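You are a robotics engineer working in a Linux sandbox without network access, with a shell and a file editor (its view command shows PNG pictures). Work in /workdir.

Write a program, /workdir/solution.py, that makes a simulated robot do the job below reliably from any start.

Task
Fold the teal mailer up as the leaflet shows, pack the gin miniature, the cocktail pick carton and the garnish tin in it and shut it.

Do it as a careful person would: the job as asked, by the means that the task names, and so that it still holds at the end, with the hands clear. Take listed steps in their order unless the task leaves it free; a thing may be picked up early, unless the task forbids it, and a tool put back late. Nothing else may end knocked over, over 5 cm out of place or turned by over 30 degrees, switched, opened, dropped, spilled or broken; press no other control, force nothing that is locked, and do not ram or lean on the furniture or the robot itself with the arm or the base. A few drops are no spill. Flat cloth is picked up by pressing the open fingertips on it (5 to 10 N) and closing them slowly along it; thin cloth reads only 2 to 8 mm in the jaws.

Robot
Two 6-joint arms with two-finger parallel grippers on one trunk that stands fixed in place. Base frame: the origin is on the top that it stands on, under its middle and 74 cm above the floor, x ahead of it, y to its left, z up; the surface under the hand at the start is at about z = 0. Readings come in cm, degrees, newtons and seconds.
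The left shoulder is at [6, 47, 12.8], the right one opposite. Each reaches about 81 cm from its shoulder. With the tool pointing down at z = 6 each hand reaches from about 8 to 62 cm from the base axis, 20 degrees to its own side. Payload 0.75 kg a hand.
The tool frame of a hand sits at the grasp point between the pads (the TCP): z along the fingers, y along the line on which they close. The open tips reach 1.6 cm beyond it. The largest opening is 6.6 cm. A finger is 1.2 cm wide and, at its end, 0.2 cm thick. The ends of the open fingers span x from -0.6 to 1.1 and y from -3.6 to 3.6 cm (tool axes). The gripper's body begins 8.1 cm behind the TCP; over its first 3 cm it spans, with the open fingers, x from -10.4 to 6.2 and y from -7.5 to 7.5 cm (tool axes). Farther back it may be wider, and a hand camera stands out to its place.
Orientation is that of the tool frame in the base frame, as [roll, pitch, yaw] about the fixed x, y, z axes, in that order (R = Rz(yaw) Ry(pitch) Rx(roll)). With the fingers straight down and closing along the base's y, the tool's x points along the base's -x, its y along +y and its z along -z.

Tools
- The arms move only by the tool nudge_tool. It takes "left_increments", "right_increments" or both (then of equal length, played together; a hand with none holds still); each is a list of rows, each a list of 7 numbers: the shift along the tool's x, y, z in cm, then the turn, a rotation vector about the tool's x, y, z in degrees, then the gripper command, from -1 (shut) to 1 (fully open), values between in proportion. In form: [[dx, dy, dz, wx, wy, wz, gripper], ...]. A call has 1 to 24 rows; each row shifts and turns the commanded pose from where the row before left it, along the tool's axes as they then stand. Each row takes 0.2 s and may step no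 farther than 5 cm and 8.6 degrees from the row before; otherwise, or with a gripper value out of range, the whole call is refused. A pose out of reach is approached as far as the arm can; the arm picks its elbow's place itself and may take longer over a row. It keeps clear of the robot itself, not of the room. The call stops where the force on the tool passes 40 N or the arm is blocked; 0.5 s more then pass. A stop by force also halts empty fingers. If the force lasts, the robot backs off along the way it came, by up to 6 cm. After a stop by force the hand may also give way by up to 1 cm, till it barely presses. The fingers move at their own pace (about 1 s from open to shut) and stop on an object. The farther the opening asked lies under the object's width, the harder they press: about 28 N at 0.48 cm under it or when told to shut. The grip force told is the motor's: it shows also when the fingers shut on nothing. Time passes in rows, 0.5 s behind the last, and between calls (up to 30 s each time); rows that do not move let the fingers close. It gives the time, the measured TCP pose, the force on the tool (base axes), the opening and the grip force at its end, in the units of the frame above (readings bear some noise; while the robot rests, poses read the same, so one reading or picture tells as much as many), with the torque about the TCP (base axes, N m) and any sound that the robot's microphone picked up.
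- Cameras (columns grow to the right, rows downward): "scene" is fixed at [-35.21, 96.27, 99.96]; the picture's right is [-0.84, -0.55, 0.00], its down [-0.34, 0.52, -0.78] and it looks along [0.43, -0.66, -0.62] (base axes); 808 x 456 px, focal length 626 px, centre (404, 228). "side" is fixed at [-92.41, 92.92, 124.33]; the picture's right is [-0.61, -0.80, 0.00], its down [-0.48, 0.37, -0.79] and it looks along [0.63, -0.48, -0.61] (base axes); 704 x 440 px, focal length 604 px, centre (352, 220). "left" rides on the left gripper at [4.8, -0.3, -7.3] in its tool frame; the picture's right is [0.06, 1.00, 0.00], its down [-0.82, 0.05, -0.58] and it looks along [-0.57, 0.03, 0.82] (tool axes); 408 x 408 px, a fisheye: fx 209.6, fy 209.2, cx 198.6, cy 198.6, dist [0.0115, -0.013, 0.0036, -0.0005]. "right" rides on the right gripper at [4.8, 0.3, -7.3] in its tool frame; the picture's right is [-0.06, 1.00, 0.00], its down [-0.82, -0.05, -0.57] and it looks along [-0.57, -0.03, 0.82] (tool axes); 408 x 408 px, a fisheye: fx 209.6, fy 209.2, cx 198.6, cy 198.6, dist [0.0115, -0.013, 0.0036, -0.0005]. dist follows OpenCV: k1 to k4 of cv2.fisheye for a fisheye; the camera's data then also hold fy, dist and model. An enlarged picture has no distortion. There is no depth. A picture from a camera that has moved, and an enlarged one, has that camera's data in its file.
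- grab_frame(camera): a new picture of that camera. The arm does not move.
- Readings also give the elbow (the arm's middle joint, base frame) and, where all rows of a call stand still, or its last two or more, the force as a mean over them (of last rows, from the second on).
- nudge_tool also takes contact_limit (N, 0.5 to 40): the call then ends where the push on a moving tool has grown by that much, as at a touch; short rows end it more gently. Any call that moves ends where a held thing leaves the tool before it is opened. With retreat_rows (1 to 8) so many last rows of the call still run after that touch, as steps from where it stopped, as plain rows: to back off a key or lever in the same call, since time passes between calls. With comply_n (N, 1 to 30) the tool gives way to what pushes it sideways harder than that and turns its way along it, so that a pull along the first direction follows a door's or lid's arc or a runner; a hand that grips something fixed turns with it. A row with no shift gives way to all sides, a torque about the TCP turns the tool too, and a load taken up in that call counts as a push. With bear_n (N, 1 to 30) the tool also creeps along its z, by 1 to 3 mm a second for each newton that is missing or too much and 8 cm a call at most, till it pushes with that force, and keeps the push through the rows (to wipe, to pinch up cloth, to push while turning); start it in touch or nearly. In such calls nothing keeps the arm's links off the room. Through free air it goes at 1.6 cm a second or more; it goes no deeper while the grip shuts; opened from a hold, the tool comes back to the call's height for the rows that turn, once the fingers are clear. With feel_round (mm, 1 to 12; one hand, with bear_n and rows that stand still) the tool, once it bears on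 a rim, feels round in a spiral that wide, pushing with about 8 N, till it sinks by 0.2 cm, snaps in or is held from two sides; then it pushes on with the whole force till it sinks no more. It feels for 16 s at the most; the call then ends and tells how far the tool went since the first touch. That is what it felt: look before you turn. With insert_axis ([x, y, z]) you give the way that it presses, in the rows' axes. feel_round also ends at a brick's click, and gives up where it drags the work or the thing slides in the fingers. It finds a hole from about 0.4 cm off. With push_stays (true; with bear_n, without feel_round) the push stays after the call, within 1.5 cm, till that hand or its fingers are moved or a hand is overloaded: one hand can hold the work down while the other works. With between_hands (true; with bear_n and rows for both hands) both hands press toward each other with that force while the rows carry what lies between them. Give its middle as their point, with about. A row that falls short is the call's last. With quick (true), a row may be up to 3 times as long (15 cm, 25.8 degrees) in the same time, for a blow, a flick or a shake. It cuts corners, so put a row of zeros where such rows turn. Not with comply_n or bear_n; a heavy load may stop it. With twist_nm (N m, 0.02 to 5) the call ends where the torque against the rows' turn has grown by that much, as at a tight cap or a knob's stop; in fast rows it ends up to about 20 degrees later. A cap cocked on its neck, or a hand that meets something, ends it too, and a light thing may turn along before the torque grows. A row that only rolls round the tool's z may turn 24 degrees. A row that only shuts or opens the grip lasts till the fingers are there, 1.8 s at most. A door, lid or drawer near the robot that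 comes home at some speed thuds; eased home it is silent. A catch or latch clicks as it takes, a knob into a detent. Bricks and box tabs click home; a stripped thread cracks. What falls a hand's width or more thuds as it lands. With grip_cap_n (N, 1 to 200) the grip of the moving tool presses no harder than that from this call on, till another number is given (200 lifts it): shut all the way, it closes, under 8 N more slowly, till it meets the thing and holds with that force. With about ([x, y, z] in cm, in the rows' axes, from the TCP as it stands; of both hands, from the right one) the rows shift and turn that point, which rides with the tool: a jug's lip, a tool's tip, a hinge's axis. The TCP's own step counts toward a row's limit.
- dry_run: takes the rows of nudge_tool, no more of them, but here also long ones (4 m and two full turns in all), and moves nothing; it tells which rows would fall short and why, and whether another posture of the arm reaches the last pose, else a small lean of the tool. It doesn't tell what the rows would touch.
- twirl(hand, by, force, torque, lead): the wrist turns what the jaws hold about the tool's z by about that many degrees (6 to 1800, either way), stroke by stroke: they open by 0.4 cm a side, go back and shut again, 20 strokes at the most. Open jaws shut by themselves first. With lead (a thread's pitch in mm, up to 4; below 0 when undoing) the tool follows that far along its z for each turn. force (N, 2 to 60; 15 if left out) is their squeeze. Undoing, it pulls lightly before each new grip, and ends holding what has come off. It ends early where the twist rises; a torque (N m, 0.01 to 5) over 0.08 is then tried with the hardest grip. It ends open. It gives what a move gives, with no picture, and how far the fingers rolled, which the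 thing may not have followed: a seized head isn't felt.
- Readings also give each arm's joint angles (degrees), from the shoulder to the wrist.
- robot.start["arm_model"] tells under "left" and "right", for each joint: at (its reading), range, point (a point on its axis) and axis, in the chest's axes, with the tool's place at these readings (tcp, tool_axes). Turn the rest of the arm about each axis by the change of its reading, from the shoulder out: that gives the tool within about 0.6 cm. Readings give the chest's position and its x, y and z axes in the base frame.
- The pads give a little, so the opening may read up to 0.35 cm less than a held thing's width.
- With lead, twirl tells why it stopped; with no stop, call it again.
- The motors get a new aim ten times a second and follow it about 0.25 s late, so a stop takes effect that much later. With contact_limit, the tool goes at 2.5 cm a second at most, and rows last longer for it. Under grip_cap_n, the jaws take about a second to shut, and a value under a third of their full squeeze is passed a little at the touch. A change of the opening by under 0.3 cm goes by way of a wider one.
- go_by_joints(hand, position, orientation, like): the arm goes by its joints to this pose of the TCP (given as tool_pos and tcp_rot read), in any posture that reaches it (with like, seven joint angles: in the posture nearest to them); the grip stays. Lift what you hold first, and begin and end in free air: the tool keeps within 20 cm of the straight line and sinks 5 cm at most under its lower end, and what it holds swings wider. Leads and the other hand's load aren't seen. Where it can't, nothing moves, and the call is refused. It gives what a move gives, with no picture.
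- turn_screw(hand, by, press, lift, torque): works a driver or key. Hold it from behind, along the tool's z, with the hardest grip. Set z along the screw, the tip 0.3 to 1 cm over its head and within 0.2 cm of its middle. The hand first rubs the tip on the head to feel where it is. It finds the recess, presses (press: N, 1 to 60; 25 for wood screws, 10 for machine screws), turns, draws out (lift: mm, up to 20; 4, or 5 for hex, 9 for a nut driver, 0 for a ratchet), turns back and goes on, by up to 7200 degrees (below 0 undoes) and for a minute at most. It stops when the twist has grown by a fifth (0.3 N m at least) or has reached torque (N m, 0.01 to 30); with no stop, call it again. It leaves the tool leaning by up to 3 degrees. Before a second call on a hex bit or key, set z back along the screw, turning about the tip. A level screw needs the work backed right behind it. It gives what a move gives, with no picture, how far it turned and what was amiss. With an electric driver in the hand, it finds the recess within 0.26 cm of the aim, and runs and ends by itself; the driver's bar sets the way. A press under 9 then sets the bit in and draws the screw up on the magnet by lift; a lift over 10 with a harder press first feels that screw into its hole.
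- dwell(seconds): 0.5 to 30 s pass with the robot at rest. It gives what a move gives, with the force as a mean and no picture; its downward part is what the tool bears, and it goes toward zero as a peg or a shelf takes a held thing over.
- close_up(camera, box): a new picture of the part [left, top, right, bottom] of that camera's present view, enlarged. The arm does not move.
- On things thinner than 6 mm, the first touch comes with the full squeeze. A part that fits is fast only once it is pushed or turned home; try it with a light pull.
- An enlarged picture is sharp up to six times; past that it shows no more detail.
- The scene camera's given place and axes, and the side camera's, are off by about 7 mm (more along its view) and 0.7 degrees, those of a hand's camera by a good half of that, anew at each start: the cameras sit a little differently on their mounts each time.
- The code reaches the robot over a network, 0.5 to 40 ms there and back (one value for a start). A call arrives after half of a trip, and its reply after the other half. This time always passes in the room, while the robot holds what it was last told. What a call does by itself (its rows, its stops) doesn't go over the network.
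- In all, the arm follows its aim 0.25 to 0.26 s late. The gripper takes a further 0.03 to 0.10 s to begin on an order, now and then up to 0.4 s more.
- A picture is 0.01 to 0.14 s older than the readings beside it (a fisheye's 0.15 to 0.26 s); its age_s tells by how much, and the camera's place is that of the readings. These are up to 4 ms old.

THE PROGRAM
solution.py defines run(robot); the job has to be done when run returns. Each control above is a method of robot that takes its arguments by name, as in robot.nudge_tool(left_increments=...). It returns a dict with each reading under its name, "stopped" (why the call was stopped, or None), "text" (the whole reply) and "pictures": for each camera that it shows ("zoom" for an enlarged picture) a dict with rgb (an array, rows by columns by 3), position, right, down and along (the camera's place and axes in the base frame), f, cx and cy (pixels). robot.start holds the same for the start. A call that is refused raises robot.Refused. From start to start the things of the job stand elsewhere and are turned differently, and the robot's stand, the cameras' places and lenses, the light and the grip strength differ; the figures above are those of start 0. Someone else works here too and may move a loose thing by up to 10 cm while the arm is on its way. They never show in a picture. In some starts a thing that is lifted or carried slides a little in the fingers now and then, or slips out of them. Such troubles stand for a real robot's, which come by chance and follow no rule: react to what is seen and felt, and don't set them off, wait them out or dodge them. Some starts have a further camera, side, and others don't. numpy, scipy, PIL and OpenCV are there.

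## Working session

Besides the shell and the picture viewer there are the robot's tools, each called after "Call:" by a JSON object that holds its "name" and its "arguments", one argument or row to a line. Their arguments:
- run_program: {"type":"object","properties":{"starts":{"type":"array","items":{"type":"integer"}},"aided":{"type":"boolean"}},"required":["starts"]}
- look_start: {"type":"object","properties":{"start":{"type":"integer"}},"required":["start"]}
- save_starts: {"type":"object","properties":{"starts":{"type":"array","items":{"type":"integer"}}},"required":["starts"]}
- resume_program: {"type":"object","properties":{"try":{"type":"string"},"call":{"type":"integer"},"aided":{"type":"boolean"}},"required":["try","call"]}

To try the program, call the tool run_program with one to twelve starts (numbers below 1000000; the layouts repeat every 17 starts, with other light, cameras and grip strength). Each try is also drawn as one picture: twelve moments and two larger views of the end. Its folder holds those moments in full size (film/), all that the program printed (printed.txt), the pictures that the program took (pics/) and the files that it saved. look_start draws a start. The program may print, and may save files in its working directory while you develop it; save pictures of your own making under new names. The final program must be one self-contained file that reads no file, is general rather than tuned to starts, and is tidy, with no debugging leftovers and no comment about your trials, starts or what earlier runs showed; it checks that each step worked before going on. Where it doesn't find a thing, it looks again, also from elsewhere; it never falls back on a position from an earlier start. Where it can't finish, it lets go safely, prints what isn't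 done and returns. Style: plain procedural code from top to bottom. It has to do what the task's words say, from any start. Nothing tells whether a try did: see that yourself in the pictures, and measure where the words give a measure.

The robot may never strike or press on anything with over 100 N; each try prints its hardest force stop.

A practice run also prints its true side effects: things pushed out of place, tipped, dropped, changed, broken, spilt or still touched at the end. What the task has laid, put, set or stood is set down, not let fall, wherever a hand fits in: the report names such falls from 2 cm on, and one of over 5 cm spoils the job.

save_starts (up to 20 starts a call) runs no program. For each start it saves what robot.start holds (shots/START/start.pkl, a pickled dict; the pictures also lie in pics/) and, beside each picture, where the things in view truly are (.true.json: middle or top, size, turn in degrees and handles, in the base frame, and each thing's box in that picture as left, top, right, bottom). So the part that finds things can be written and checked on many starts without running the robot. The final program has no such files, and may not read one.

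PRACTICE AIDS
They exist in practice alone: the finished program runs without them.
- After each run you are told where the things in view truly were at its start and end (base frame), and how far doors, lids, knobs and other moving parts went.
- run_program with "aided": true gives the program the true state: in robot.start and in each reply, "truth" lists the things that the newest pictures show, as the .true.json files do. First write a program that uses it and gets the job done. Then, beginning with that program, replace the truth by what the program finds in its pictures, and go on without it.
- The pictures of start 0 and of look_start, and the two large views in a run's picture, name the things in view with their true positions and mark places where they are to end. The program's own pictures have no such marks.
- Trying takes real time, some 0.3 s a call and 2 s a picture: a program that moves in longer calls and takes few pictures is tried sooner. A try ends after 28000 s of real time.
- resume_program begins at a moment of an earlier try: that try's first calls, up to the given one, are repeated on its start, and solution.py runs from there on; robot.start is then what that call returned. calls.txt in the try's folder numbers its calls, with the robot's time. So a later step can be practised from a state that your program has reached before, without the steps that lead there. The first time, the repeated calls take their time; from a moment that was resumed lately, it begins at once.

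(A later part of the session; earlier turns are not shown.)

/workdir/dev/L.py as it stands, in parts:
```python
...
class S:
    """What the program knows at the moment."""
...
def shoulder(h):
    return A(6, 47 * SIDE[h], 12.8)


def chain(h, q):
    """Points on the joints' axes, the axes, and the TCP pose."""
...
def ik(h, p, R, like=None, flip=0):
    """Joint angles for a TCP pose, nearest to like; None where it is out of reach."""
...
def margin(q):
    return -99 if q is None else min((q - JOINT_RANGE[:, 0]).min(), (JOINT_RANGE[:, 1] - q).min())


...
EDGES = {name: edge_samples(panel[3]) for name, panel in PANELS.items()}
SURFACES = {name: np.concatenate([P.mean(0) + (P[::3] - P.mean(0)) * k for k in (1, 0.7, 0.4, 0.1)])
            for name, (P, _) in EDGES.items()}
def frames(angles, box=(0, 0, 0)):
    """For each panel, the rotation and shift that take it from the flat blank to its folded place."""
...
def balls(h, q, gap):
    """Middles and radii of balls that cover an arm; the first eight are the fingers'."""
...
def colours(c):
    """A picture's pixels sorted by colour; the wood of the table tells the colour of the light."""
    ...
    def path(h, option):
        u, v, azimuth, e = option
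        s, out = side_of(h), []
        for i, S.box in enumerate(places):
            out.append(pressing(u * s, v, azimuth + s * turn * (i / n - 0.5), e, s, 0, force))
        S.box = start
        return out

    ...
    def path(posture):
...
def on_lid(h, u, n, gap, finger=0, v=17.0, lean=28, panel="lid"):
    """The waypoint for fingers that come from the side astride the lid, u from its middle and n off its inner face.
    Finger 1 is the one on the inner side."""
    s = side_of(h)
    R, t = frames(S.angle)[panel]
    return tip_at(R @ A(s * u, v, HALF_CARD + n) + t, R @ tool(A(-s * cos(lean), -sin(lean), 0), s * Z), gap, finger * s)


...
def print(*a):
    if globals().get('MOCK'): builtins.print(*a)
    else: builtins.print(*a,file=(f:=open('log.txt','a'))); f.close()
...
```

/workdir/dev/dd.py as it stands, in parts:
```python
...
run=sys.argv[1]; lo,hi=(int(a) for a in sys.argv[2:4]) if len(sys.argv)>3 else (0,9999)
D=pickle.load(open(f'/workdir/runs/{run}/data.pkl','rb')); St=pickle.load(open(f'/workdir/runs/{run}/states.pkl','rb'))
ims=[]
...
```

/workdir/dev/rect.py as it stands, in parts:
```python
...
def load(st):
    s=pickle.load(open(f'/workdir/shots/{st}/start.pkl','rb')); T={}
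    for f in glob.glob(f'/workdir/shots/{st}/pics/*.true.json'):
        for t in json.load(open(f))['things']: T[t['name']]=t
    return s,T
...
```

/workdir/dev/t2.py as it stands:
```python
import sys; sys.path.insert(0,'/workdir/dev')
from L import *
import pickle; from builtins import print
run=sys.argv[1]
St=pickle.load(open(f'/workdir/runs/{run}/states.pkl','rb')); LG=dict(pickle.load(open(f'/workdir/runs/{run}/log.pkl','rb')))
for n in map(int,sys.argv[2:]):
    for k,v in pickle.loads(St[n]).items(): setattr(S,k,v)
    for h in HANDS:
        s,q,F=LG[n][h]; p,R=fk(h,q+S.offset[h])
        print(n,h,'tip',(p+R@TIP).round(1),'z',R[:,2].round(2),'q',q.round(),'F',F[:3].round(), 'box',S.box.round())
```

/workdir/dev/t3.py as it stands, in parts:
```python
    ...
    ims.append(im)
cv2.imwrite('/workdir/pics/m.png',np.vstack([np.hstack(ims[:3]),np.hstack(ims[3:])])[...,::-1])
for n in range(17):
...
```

```bash
cd /workdir; cat > dev/sheet.py <<'EOF'
import sys,glob,cv2,pickle,numpy as np
# sheet.py run from to [filter]: contact sheet of snaps kept in data.pkl
run=sys.argv[1]; a,b=int(sys.argv[2]),int(sys.argv[3]); ims=[]
for d in pickle.load(open(f'/workdir/runs/{run}/data.pkl','rb')):
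    n=int(d[0].split()[0])
    if a<=n<=b and (len(sys.argv)<5 or sys.argv[4] in d[0]):
        im=np.ascontiguousarray(d[1]['rgb'][...,::-1]); im=cv2.resize(im,None,fx=408/im.shape[0],fy=408/im.shape[0]); cv2.putText(im,d[0][:28],(5,20),0,0.6,(0,0,255),2); ims.append(im)
rows=[[]]
for im in ims[:12]:
    if sum(i.shape[1] for i in rows[-1])+im.shape[1]>1650: rows.append([])
    rows[-1].append(im)
W=max(sum(i.shape[1] for i in r) for r in rows)
cv2.imwrite('/workdir/pics/m.png',np.vstack([np.pad(np.hstack(r),((0,0),(0,W-sum(i.shape[1] for i in r)),(0,0))) for r in rows]))
EOF
python3 dev/sheet.py 064_start9 355 395 ft; cp pics/m.png pics/a.png; python3 dev/sheet.py 064_start15 478 482 left; cp pics/m.png pics/b.png; python3 dev/sheet.py 064_start3 463 482 left; python3 -c "
import cv2,numpy as np
I=[cv2.imread(f'/workdir/pics/{n}.png') for n in 'abm']; W=max(i.shape[1] for i in I)
cv2.imwrite('/workdir/pics/m.png',np.vstack([np.pad(i,((0,0),(0,W-i.shape[1]),(0,0))) for i in I]))"; cat > dev/t4.py <<'EOF'
import pickle,sys
for d in pickle.load(open(f'/workdir/runs/{sys.argv[1]}/data.pkl','rb')):
    n=int(d[0].split()[0]); m=d[2].get('teal mailer')
    if int(sys.argv[2])<=n<=int(sys.argv[3]): print(d[0][:50],m and (m['centre'],m['yaw']),d[4].round(1))
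EOF
python3 dev/t4.py 064_start9 350 395
```

```text
351 right look_at<pick<pack<pack_all ([25.5, -0.1, 0.1], 90.0) [25.7 -0.3 90.2]
360 right put_in<pack<pack_all ([25.5, -0.1, 0.1], 90.0) [25.7 -0.3 90.2]
368 right put_in<pack<pack_all ([25.5, -0.1, 0.1], 90.0) [26.1 -0.1 90.7]
372 left look_at<pick<pack<pack_all ([25.5, -0.1, 0.1], 90.0) [26.   0.  90.7]
376 left look_at<pick<pack<pack_all ([25.5, -0.1, 0.1], 90.0) [26.   0.  90.7]
385 left put_in<pack<pack_all ([31.0, -14.5, 0.1], 74.0) [26.   0.  90.7]
386 scene put_in<pack<pack_all ([31.0, -14.5, 0.1], 74.0) [26.   0.  90.7]
387 side put_in<pack<pack_all ([31.0, -14.5, 0.1], 74.0) [26.   0.  90.7]
394 left put_in<pack<pack_all ([31.5, -16.2, 0.1], 81.0) [26.   0.  90.7]
395 scene put_in<pack<pack_all ([31.5, -16.2, 0.1], 81.0) [26.   0.  90.7]
```

View /workdir/pics/m.png

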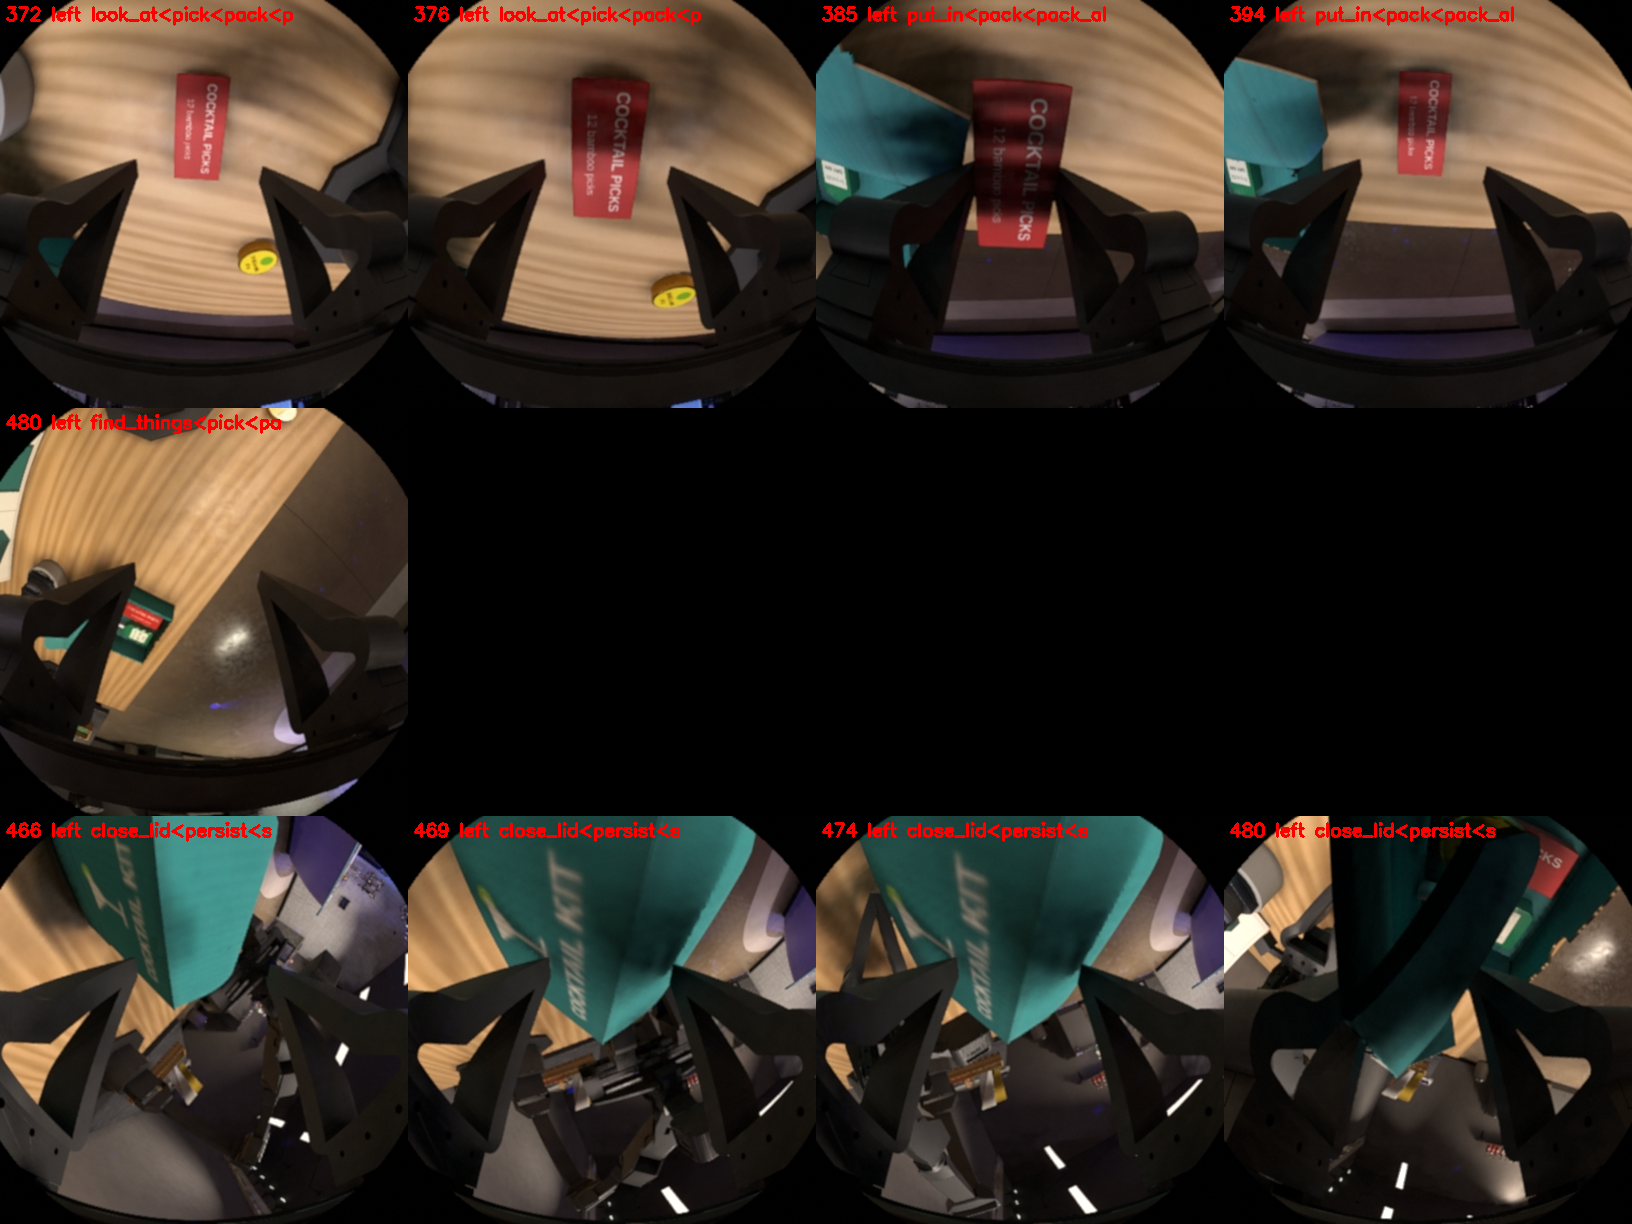

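```bash
cd /workdir; for d in runs/064_start{2,3,4,7,8,10} runs/060_start1{2,4}; do echo $d $(grep -B1 "STEP the tuck" $d/log.txt | head -1 | grep -o "lw.*M") "|" $(grep -E "^rolled.*t=" $d/log.txt | grep -o "F\[.*M") "|" $(grep -B1 "STEP the lid [lr]" $d/log.txt | head -1| grep -o "L=.*M") "|" $(grep "^stop" $d/log.txt | head -1 | grep -o "B=.*M"); done; cat > dev/t1.py <<'EOF'
import sys; sys.path.insert(0,'/workdir/dev')
from L import *
import pickle; from builtins import print
St=pickle.load(open('/workdir/runs/064_start3/states.pkl','rb')); LG=dict(pickle.load(open('/workdir/runs/064_start3/log.pkl','rb')))
for k,v in pickle.loads(St[444]).items(): setattr(S,k,v)
import L
L.read_joints=lambda h: LG[444][h][1]
h='left'
for u,ln,vv in ((2.5,55,23.9),(1,55,23.9),(-0.5,55,23.9),(2.5,65,23.9),(1,65,23.9),(0,65,23.9),(0,72,23.9),(0,55,24.6),(0,62,24.6)):
    o=[]
    for lid,tuck in ((-22,0),(-30,64),(-35,105),(-38,128),(-8,99),(22,70)):
        S.angle.update(lid=lid,tuck=tuck); F=frames(S.angle,S.box)
        W=np.concatenate([EDGES['wing',1][0],SURFACES['wing',1]])@F['wing',1][0].T+F['wing',1][1]
        w=on_lid(h,u,0,0,v=vv,lean=ln,panel='tuck'); q=ik(h,*w[:2])
        if q is None: o.append('--'); continue
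        P,r=balls(h,q,0); d=cdist(P,W).min(1)-r
        Q,s=balls('right',LG[444]['right'][1],0)
        o.append(f'w{d.min():.1f}({d.argmin()}) a{(cdist(P,Q)-r[:,None]-s).min():.1f} m{margin(q):.0f} q4={q[4]:.0f}')
    print(u,ln,vv,' | '.join(o[2:]), '|',o[0])
EOF
python3 dev/t1.py; python3 dev/sheet.py 064_start15 455 478 look_at
```

```text
runs/064_start2 lw=90 rw=95 M | F[-2 -7 15] g0.1 B=83 L=-20 T=112 lw=90 rw=95 M | L=6 T=63 lw=90 rw=95 M | B=84 L=35 T=68 lw=90 rw=95 M
runs/064_start3 lw=92 rw=90 M | F[-4 -2 2] g0.1 B=85 L=-40 T=130 lw=92 rw=84 M | L=-1 T=73 lw=92 rw=83 M | B=85 L=34 T=75 lw=92 rw=83 M
runs/064_start4 lw=95 rw=88 M | F[ -4 -12 16] g0.1 B=83 L=-25 T=117 lw=95 rw=89 M | L=5 T=66 lw=95 rw=88 M | B=84 L=38 T=67 lw=95 rw=88 M
runs/064_start7 lw=91 rw=89 M | F[2 1 6] g0.1 B=86 L=-36 T=126 lw=91 rw=85 M | | B=88 L=32 T=71 lw=91 rw=85 M
runs/064_start8 lw=93 rw=88 M | F[-4 -9 16] g0.1 B=83 L=-24 T=116 lw=93 rw=88 M | L=6 T=66 lw=93 rw=88 M | B=84 L=36 T=68 lw=93 rw=88 M
runs/064_start10 lw=93 rw=91 M | F[2 0 5] g0.1 B=86 L=-36 T=125 lw=93 rw=88 M | L=1 T=69 lw=93 rw=88 M | B=87 L=36 T=69 lw=93 rw=88 M
runs/060_start12 lw=90 rw=94 M | F[ -5 -11 18] g0.1 B=83 L=-22 T=113 lw=90 rw=95 M | L=6 T=64 lw=90 rw=94 M | B=84 L=38 T=71 lw=90 rw=94 M
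runs/060_start14 lw=93 rw=90 M | F[-2 -3 2] g0.1 B=87 L=-40 T=128 lw=93 rw=85 M | | B=87 L=36 T=71 lw=93 rw=86 M
2.5 55 23.9 w1.3(2) a2.3 m45 q4=81 | w0.0(3) a3.2 m34 q4=92 | w1.4(2) a2.5 m29 q4=97 | w2.9(2) a5.6 m24 q4=102 | w5.3(1) a14.9 m65 q4=38
1 55 23.9 w2.2(12) a1.0 m46 q4=80 | w1.1(3) a2.0 m35 q4=91 | w2.4(12) a1.2 m30 q4=96 | w3.9(2) a4.6 m25 q4=101 | w6.4(1) a13.9 m68 q4=39
-0.5 55 23.9 w1.4(12) a-0.2 m45 q4=79 | w0.2(12) a1.0 m36 q4=90 | w1.7(12) a-0.0 m31 q4=95 | w3.9(12) a3.3 m26 q4=100 | w6.6(12) a12.9 m69 q4=39
2.5 65 23.9 w2.1(2) a0.2 m37 q4=89 | w1.2(3) a1.3 m27 q4=99 | w2.2(2) a0.2 m21 q4=105 | w3.5(2) a4.0 m16 q4=110 | w5.6(0) a14.9 m69 q4=52
1 65 23.9 w2.9(12) a-0.9 m37 q4=89 | w1.4(12) a0.5 m28 q4=98 | w3.2(12) a-0.9 m22 q4=104 | w4.6(2) a3.3 m17 q4=109 | w6.7(1) a13.8 m67 q4=53
0 65 23.9 w2.7(12) a-1.5 m38 q4=88 | w1.1(12) a0.0 m28 q4=98 | w2.9(12) a-1.5 m22 q4=104 | w5.1(12) a3.0 m17 q4=109 | w7.5(1) a13.2 m65 q4=53
0 72 23.9 w3.5(12) a-1.8 m31 q4=95 | w1.8(12) a-0.2 m22 q4=104 | w3.8(12) a-2.4 m16 q4=110 | w5.9(12) a2.3 m11 q4=115 | w7.8(1) a13.2 m61 q4=63
0 55 24.6 w2.2(12) a-0.1 m45 q4=80 | w0.9(12) a1.1 m35 q4=91 | w2.5(12) a0.7 m30 q4=96 | w4.6(12) a3.5 m25 q4=101 | w7.4(12) a13.6 m70 q4=40
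0 62 24.6 w3.0(12) a-1.4 m39 q4=87 | w1.4(12) a0.0 m30 q4=96 | w3.2(12) a-0.6 m24 q4=102 | w5.3(12) a3.0 m19 q4=107 | w7.8(1) a13.6 m67 q4=50
```

View /workdir/pics/m.png

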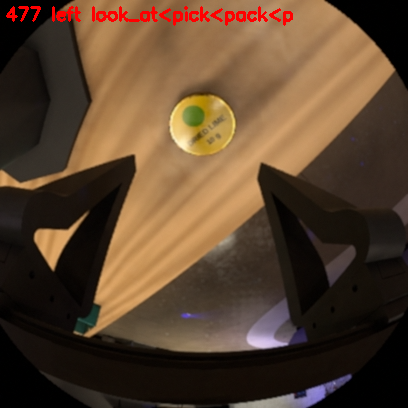

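```bash
cd /workdir; python3 dev/t2.py 064_start15 69 70 71 | grep left; cat > dev/t5.py <<'EOF'
import sys; sys.path.insert(0,'/workdir/dev')
from L import *
import pickle; from builtins import print
D=pickle.load(open('/workdir/runs/064_start15/data.pkl','rb'))
d=[d for d in D if d[0].startswith('477')][0]; c=d[1]
hsv=cv2.cvtColor(c['rgb'].astype(np.float32)/255,cv2.COLOR_RGB2HSV)
for y in range(90,165,8): print(y,' '.join(f'{hsv[y,x,0]:.0f}/{hsv[y,x,1]*100:.0f}/{hsv[y,x,2]*100:.0f}' for x in (160,175,185,200,215,228,245)))
w=colours(c)['wood']; print(np.percentile(hsv[w],[2,50,98],axis=0))
St=pickle.load(open('/workdir/runs/064_start15/states.pkl','rb'))
for k,v in pickle.loads(St[70]).items(): setattr(S,k,v)
q=ik('left',*S.aim['left'][:2]); P,r=balls('left',q,0); print(q.round(), chain('left',q)[0][4].round(1)); print((np.linalg.norm((P-shoulder('left'))[:,:2],axis=1)-r).round(1),P[:,2].round(1))
EOF
python3 dev/t5.py
```

```text
69 left tip [21.7 41.8  4.3] z [-0.24 -0.54 -0.81] q [ 17. -11. 146. -28.  72. 140.] F [ 0. -0.  3.] box [23. 25. 93.]
70 left tip [21.7 41.7  1.7] z [-0.24 -0.53 -0.81] q [ 16.  -5. 148. -30.  66. 144.] F [0. 2. 5.] box [23. 25. 93.]
71 left tip [21.7 41.7  1.6] z [-0.24 -0.53 -0.81] q [ 16.  -5. 148. -30.  66. 144.] F [1. 1. 4.] box [23. 25. 93.]
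90 30/51/59 30/47/61 28/50/45 31/53/35 29/49/36 30/48/46 29/47/54
98 30/50/64 30/47/56 39/72/63 46/95/72 40/65/75 28/47/42 28/48/51
106 30/48/67 40/54/61 45/66/82 49/93/63 40/48/79 39/64/69 29/49/48
114 31/47/68 43/59/91 72/46/59 79/76/42 42/64/71 41/60/68 28/48/49
122 32/49/70 42/55/93 58/48/60 71/87/39 40/50/46 40/58/73 28/47/55
130 31/46/75 41/48/94 40/52/87 43/74/64 39/54/77 41/60/76 30/45/65
138 32/47/71 43/28/97 42/36/96 43/85/51 41/54/72 43/61/81 31/47/69
146 30/51/64 32/44/65 44/29/98 43/78/71 42/72/78 32/50/66 30/51/67
154 30/51/64 31/44/67 32/43/67 40/64/78 32/53/63 32/47/69 31/49/76
162 31/49/68 31/46/70 32/45/68 30/48/62 31/48/74 31/48/72 31/47/81
[[28.33  0.36  0.42]
 [30.62  0.51  0.68]
 [34.05  0.58  0.83]]
[ 16.  -3. 148. -29.  63. 150.] [26.7 53.1 18.7]
[16.2 16.4 16.6 16.9 15.8 15.  14.2 14.1 21.2 11.  17.8 13.5 18.2 13.7 15.4 16.5 17.6 14.6 11.1  7.6  4.1  0.6] [ 1.3  2.6  4.4  7.1  1.3  2.6  4.4  7.1  9.9  9.9 10.3 10.3  5.7 15.8 14.7 13.8 17.9 23.6 28.5 33.3 38.2 43.1]
```

```bash
cd /workdir; ls; wc -l src/*.py; cat src/h_run.py; cat dev/full.py
```

```text
__pycache__
dev
pics
runs
shots
solution.py
src
src_bak1
src_bak2
start0
  152 src/a_base.py
  353 src/b_cam.py
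  300 src/c_move.py
  134 src/d_survey.py
  102 src/d_things.py
  115 src/dbg.py
  413 src/e_fold.py
  216 src/f_pack.py
  147 src/g_lid.py
  109 src/h_run.py
 2041 total


# ---------------------------------------------------------------- the job

def survey():
    find_blank()
    views = calibrate_arms()
    S.edge, seen = table_edge(views)
    S.work, S.lifting = A(min(26, S.edge - 6.5), 0, 90), A(32, 0, 90)
    print('edge', S.edge, seen, S.box, list(S.fixed)) #D
    find_things([GIN, CARTON, TIN])


def keeps_clear(goal):
    """A test of whether an outline is out of the way of the blank, as it slides to the goal, and of the folding."""
    outline = np.concatenate([P[::3] for P, _ in EDGES.values()] + list(SURFACES.values()))
    there = np.linspace(S.box, S.box + A(*(goal - S.box)[:2], wrap(goal[2] - S.box[2])), 8)
    places = np.r_[there, np.linspace(goal, S.lifting, 3)]
    card = np.concatenate([outline @ Rz(yaw).T + A(x, y, 0) for x, y, yaw in places])[:, :2]
    return lambda P: cdist(P[:, :2], card).min() > 1.2 and (np.abs(P[:, 1]) > np.where(P[:, 0] > 16, 24.5, 18)).all()


def clear_the_way():
    """Choose the hand that is to lift the front wall, and move what would be in the way."""
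    def in_the_way(h):
        clear = keeps_clear(overhang(h))
        return [name for name, place in S.place.items() if not clear(thing_points(name, place))]

    a = min(HANDS, key=lambda h: 20 * len(in_the_way(h)) + abs(overhang(h)[1] - S.box[1]))
    print('lifter', a, overhang(a), in_the_way(a)) #D
    for name in sorted(in_the_way(a), key=lambda name: -abs(S.place[name][1])):
        set_aside(name, keeps_clear(overhang(a)))
        park(*HANDS)
    return a


def back_off():
    """Let go of the card with both hands, take them out of the way, and look where the mailer is."""
    S.holder = None
    for h in HANDS:
        if S.aim[h][0][2] < 25:
            try:
                release(h, max(3.0, S.aim[h][2]), 6)
            except GiveUp:
                pass
    park(*HANDS)
    locate(*HANDS, first=18, shift=2)


def persist(what, step, h, shapes, clicks=0, tries=4):
    """Repeat a step until the mailer has the first of the shapes; the others are what a failed try may leave."""
    for _ in range(tries):
        print('STEP', what, h, S.n) #D
        try:
            step(h)
        except GiveUp:
            why() #D
            back_off()
        if check_shape(h, shapes) and S.clicks >= clicks:
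            return
        back_off()
    raise GiveUp(what + " could not be folded")


def both(name, angle):
    return {(name, 1): angle, (name, -1): angle}


def fold_tray(a):
    b = other(a)
    persist("the front wall", lift_front_edge, a, [{"front": 22}, {"front": 0}], tries=8)
    persist("the front wall", push_front_over, a,
            [{"front": 96, **both("front ear", -43)}] + [{"front": k, **both("front ear", 0)} for k in (65, 45, 22, 0)])
    persist("the back wall", fold_back, a, [{"back": 95, "lid": -48, **both("back ear", -47)}]
            + [{"back": k, "lid": lid, **both("back ear", 0)} for k in (0, 25, 45, 65) for lid in (0, -25)[:1 + (k > 0)]])
    for h in (a, b):
        for name, step in (("back ear", fold_back_ear), ("front ear", fold_front_ear)):
            persist("a " + name, step, h, [{(name, side_of(h)): k} for k in (96, 55, 25, -10, -45)])
    for h in (b, a):
        s, S.clicks = side_of(h), 0
        raised, flat = side_wall(s, 48, 30, 5), side_wall(s, 0, 0, 0)
        rolled = [side_wall(s, 90, 90, 90), raised, side_wall(s, 46, 50, 62)]
        persist("an outer side wall", raise_side, h, [raised, flat])
        persist("an inner side wall", roll_inner_wall, h, rolled)
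        if S.clicks < 2:
            persist("a side wall's tabs", click_tabs, h, rolled, clicks=2)
    release_wall()
    S.tray = True
    S.angle.update({**both("front ear", 90), **both("back ear", 90), **both("wing", -2), "tuck": -2})
    park(a, b)


def pack_all():
    s = side_of(hand_for(S.place[GIN]))
    pack(GIN, 2.8 * s, FLOOR)
    pack(CARTON, -3.0 * s, FLOOR)
    pack(TIN, -2.8 * s, FLOOR + HEIGHT[CARTON])
    show('PACKED') #D


def shut_lid(a, b):
    inspect(b, learn=LID_PARTS[:1])
    persist("the lid's wings", fold_wings, a, [{"lid": lid, ("wing", 1): right, ("wing", -1): left}
                                               for lid in (-22, -54) for right in (93, -2) for left in (93, -2)])
    persist("the tuck flap", bend_tuck, a, [{"lid": 2, "tuck": 72}]
            + [{"lid": lid, "tuck": tuck} for lid in (2, -22) for tuck in (35, -2)])
    persist("the lid", close_lid, b, [{"lid": 95, "tuck": 85}] + [{"lid": lid, "tuck": 72} for lid in (75, 55, 40, 25, 10)])
    park(a, b)
    show('END') #D
def main():
    survey()
    fold_tray(clear_the_way())
    pack_all()
    shut_lid('left','right')
```

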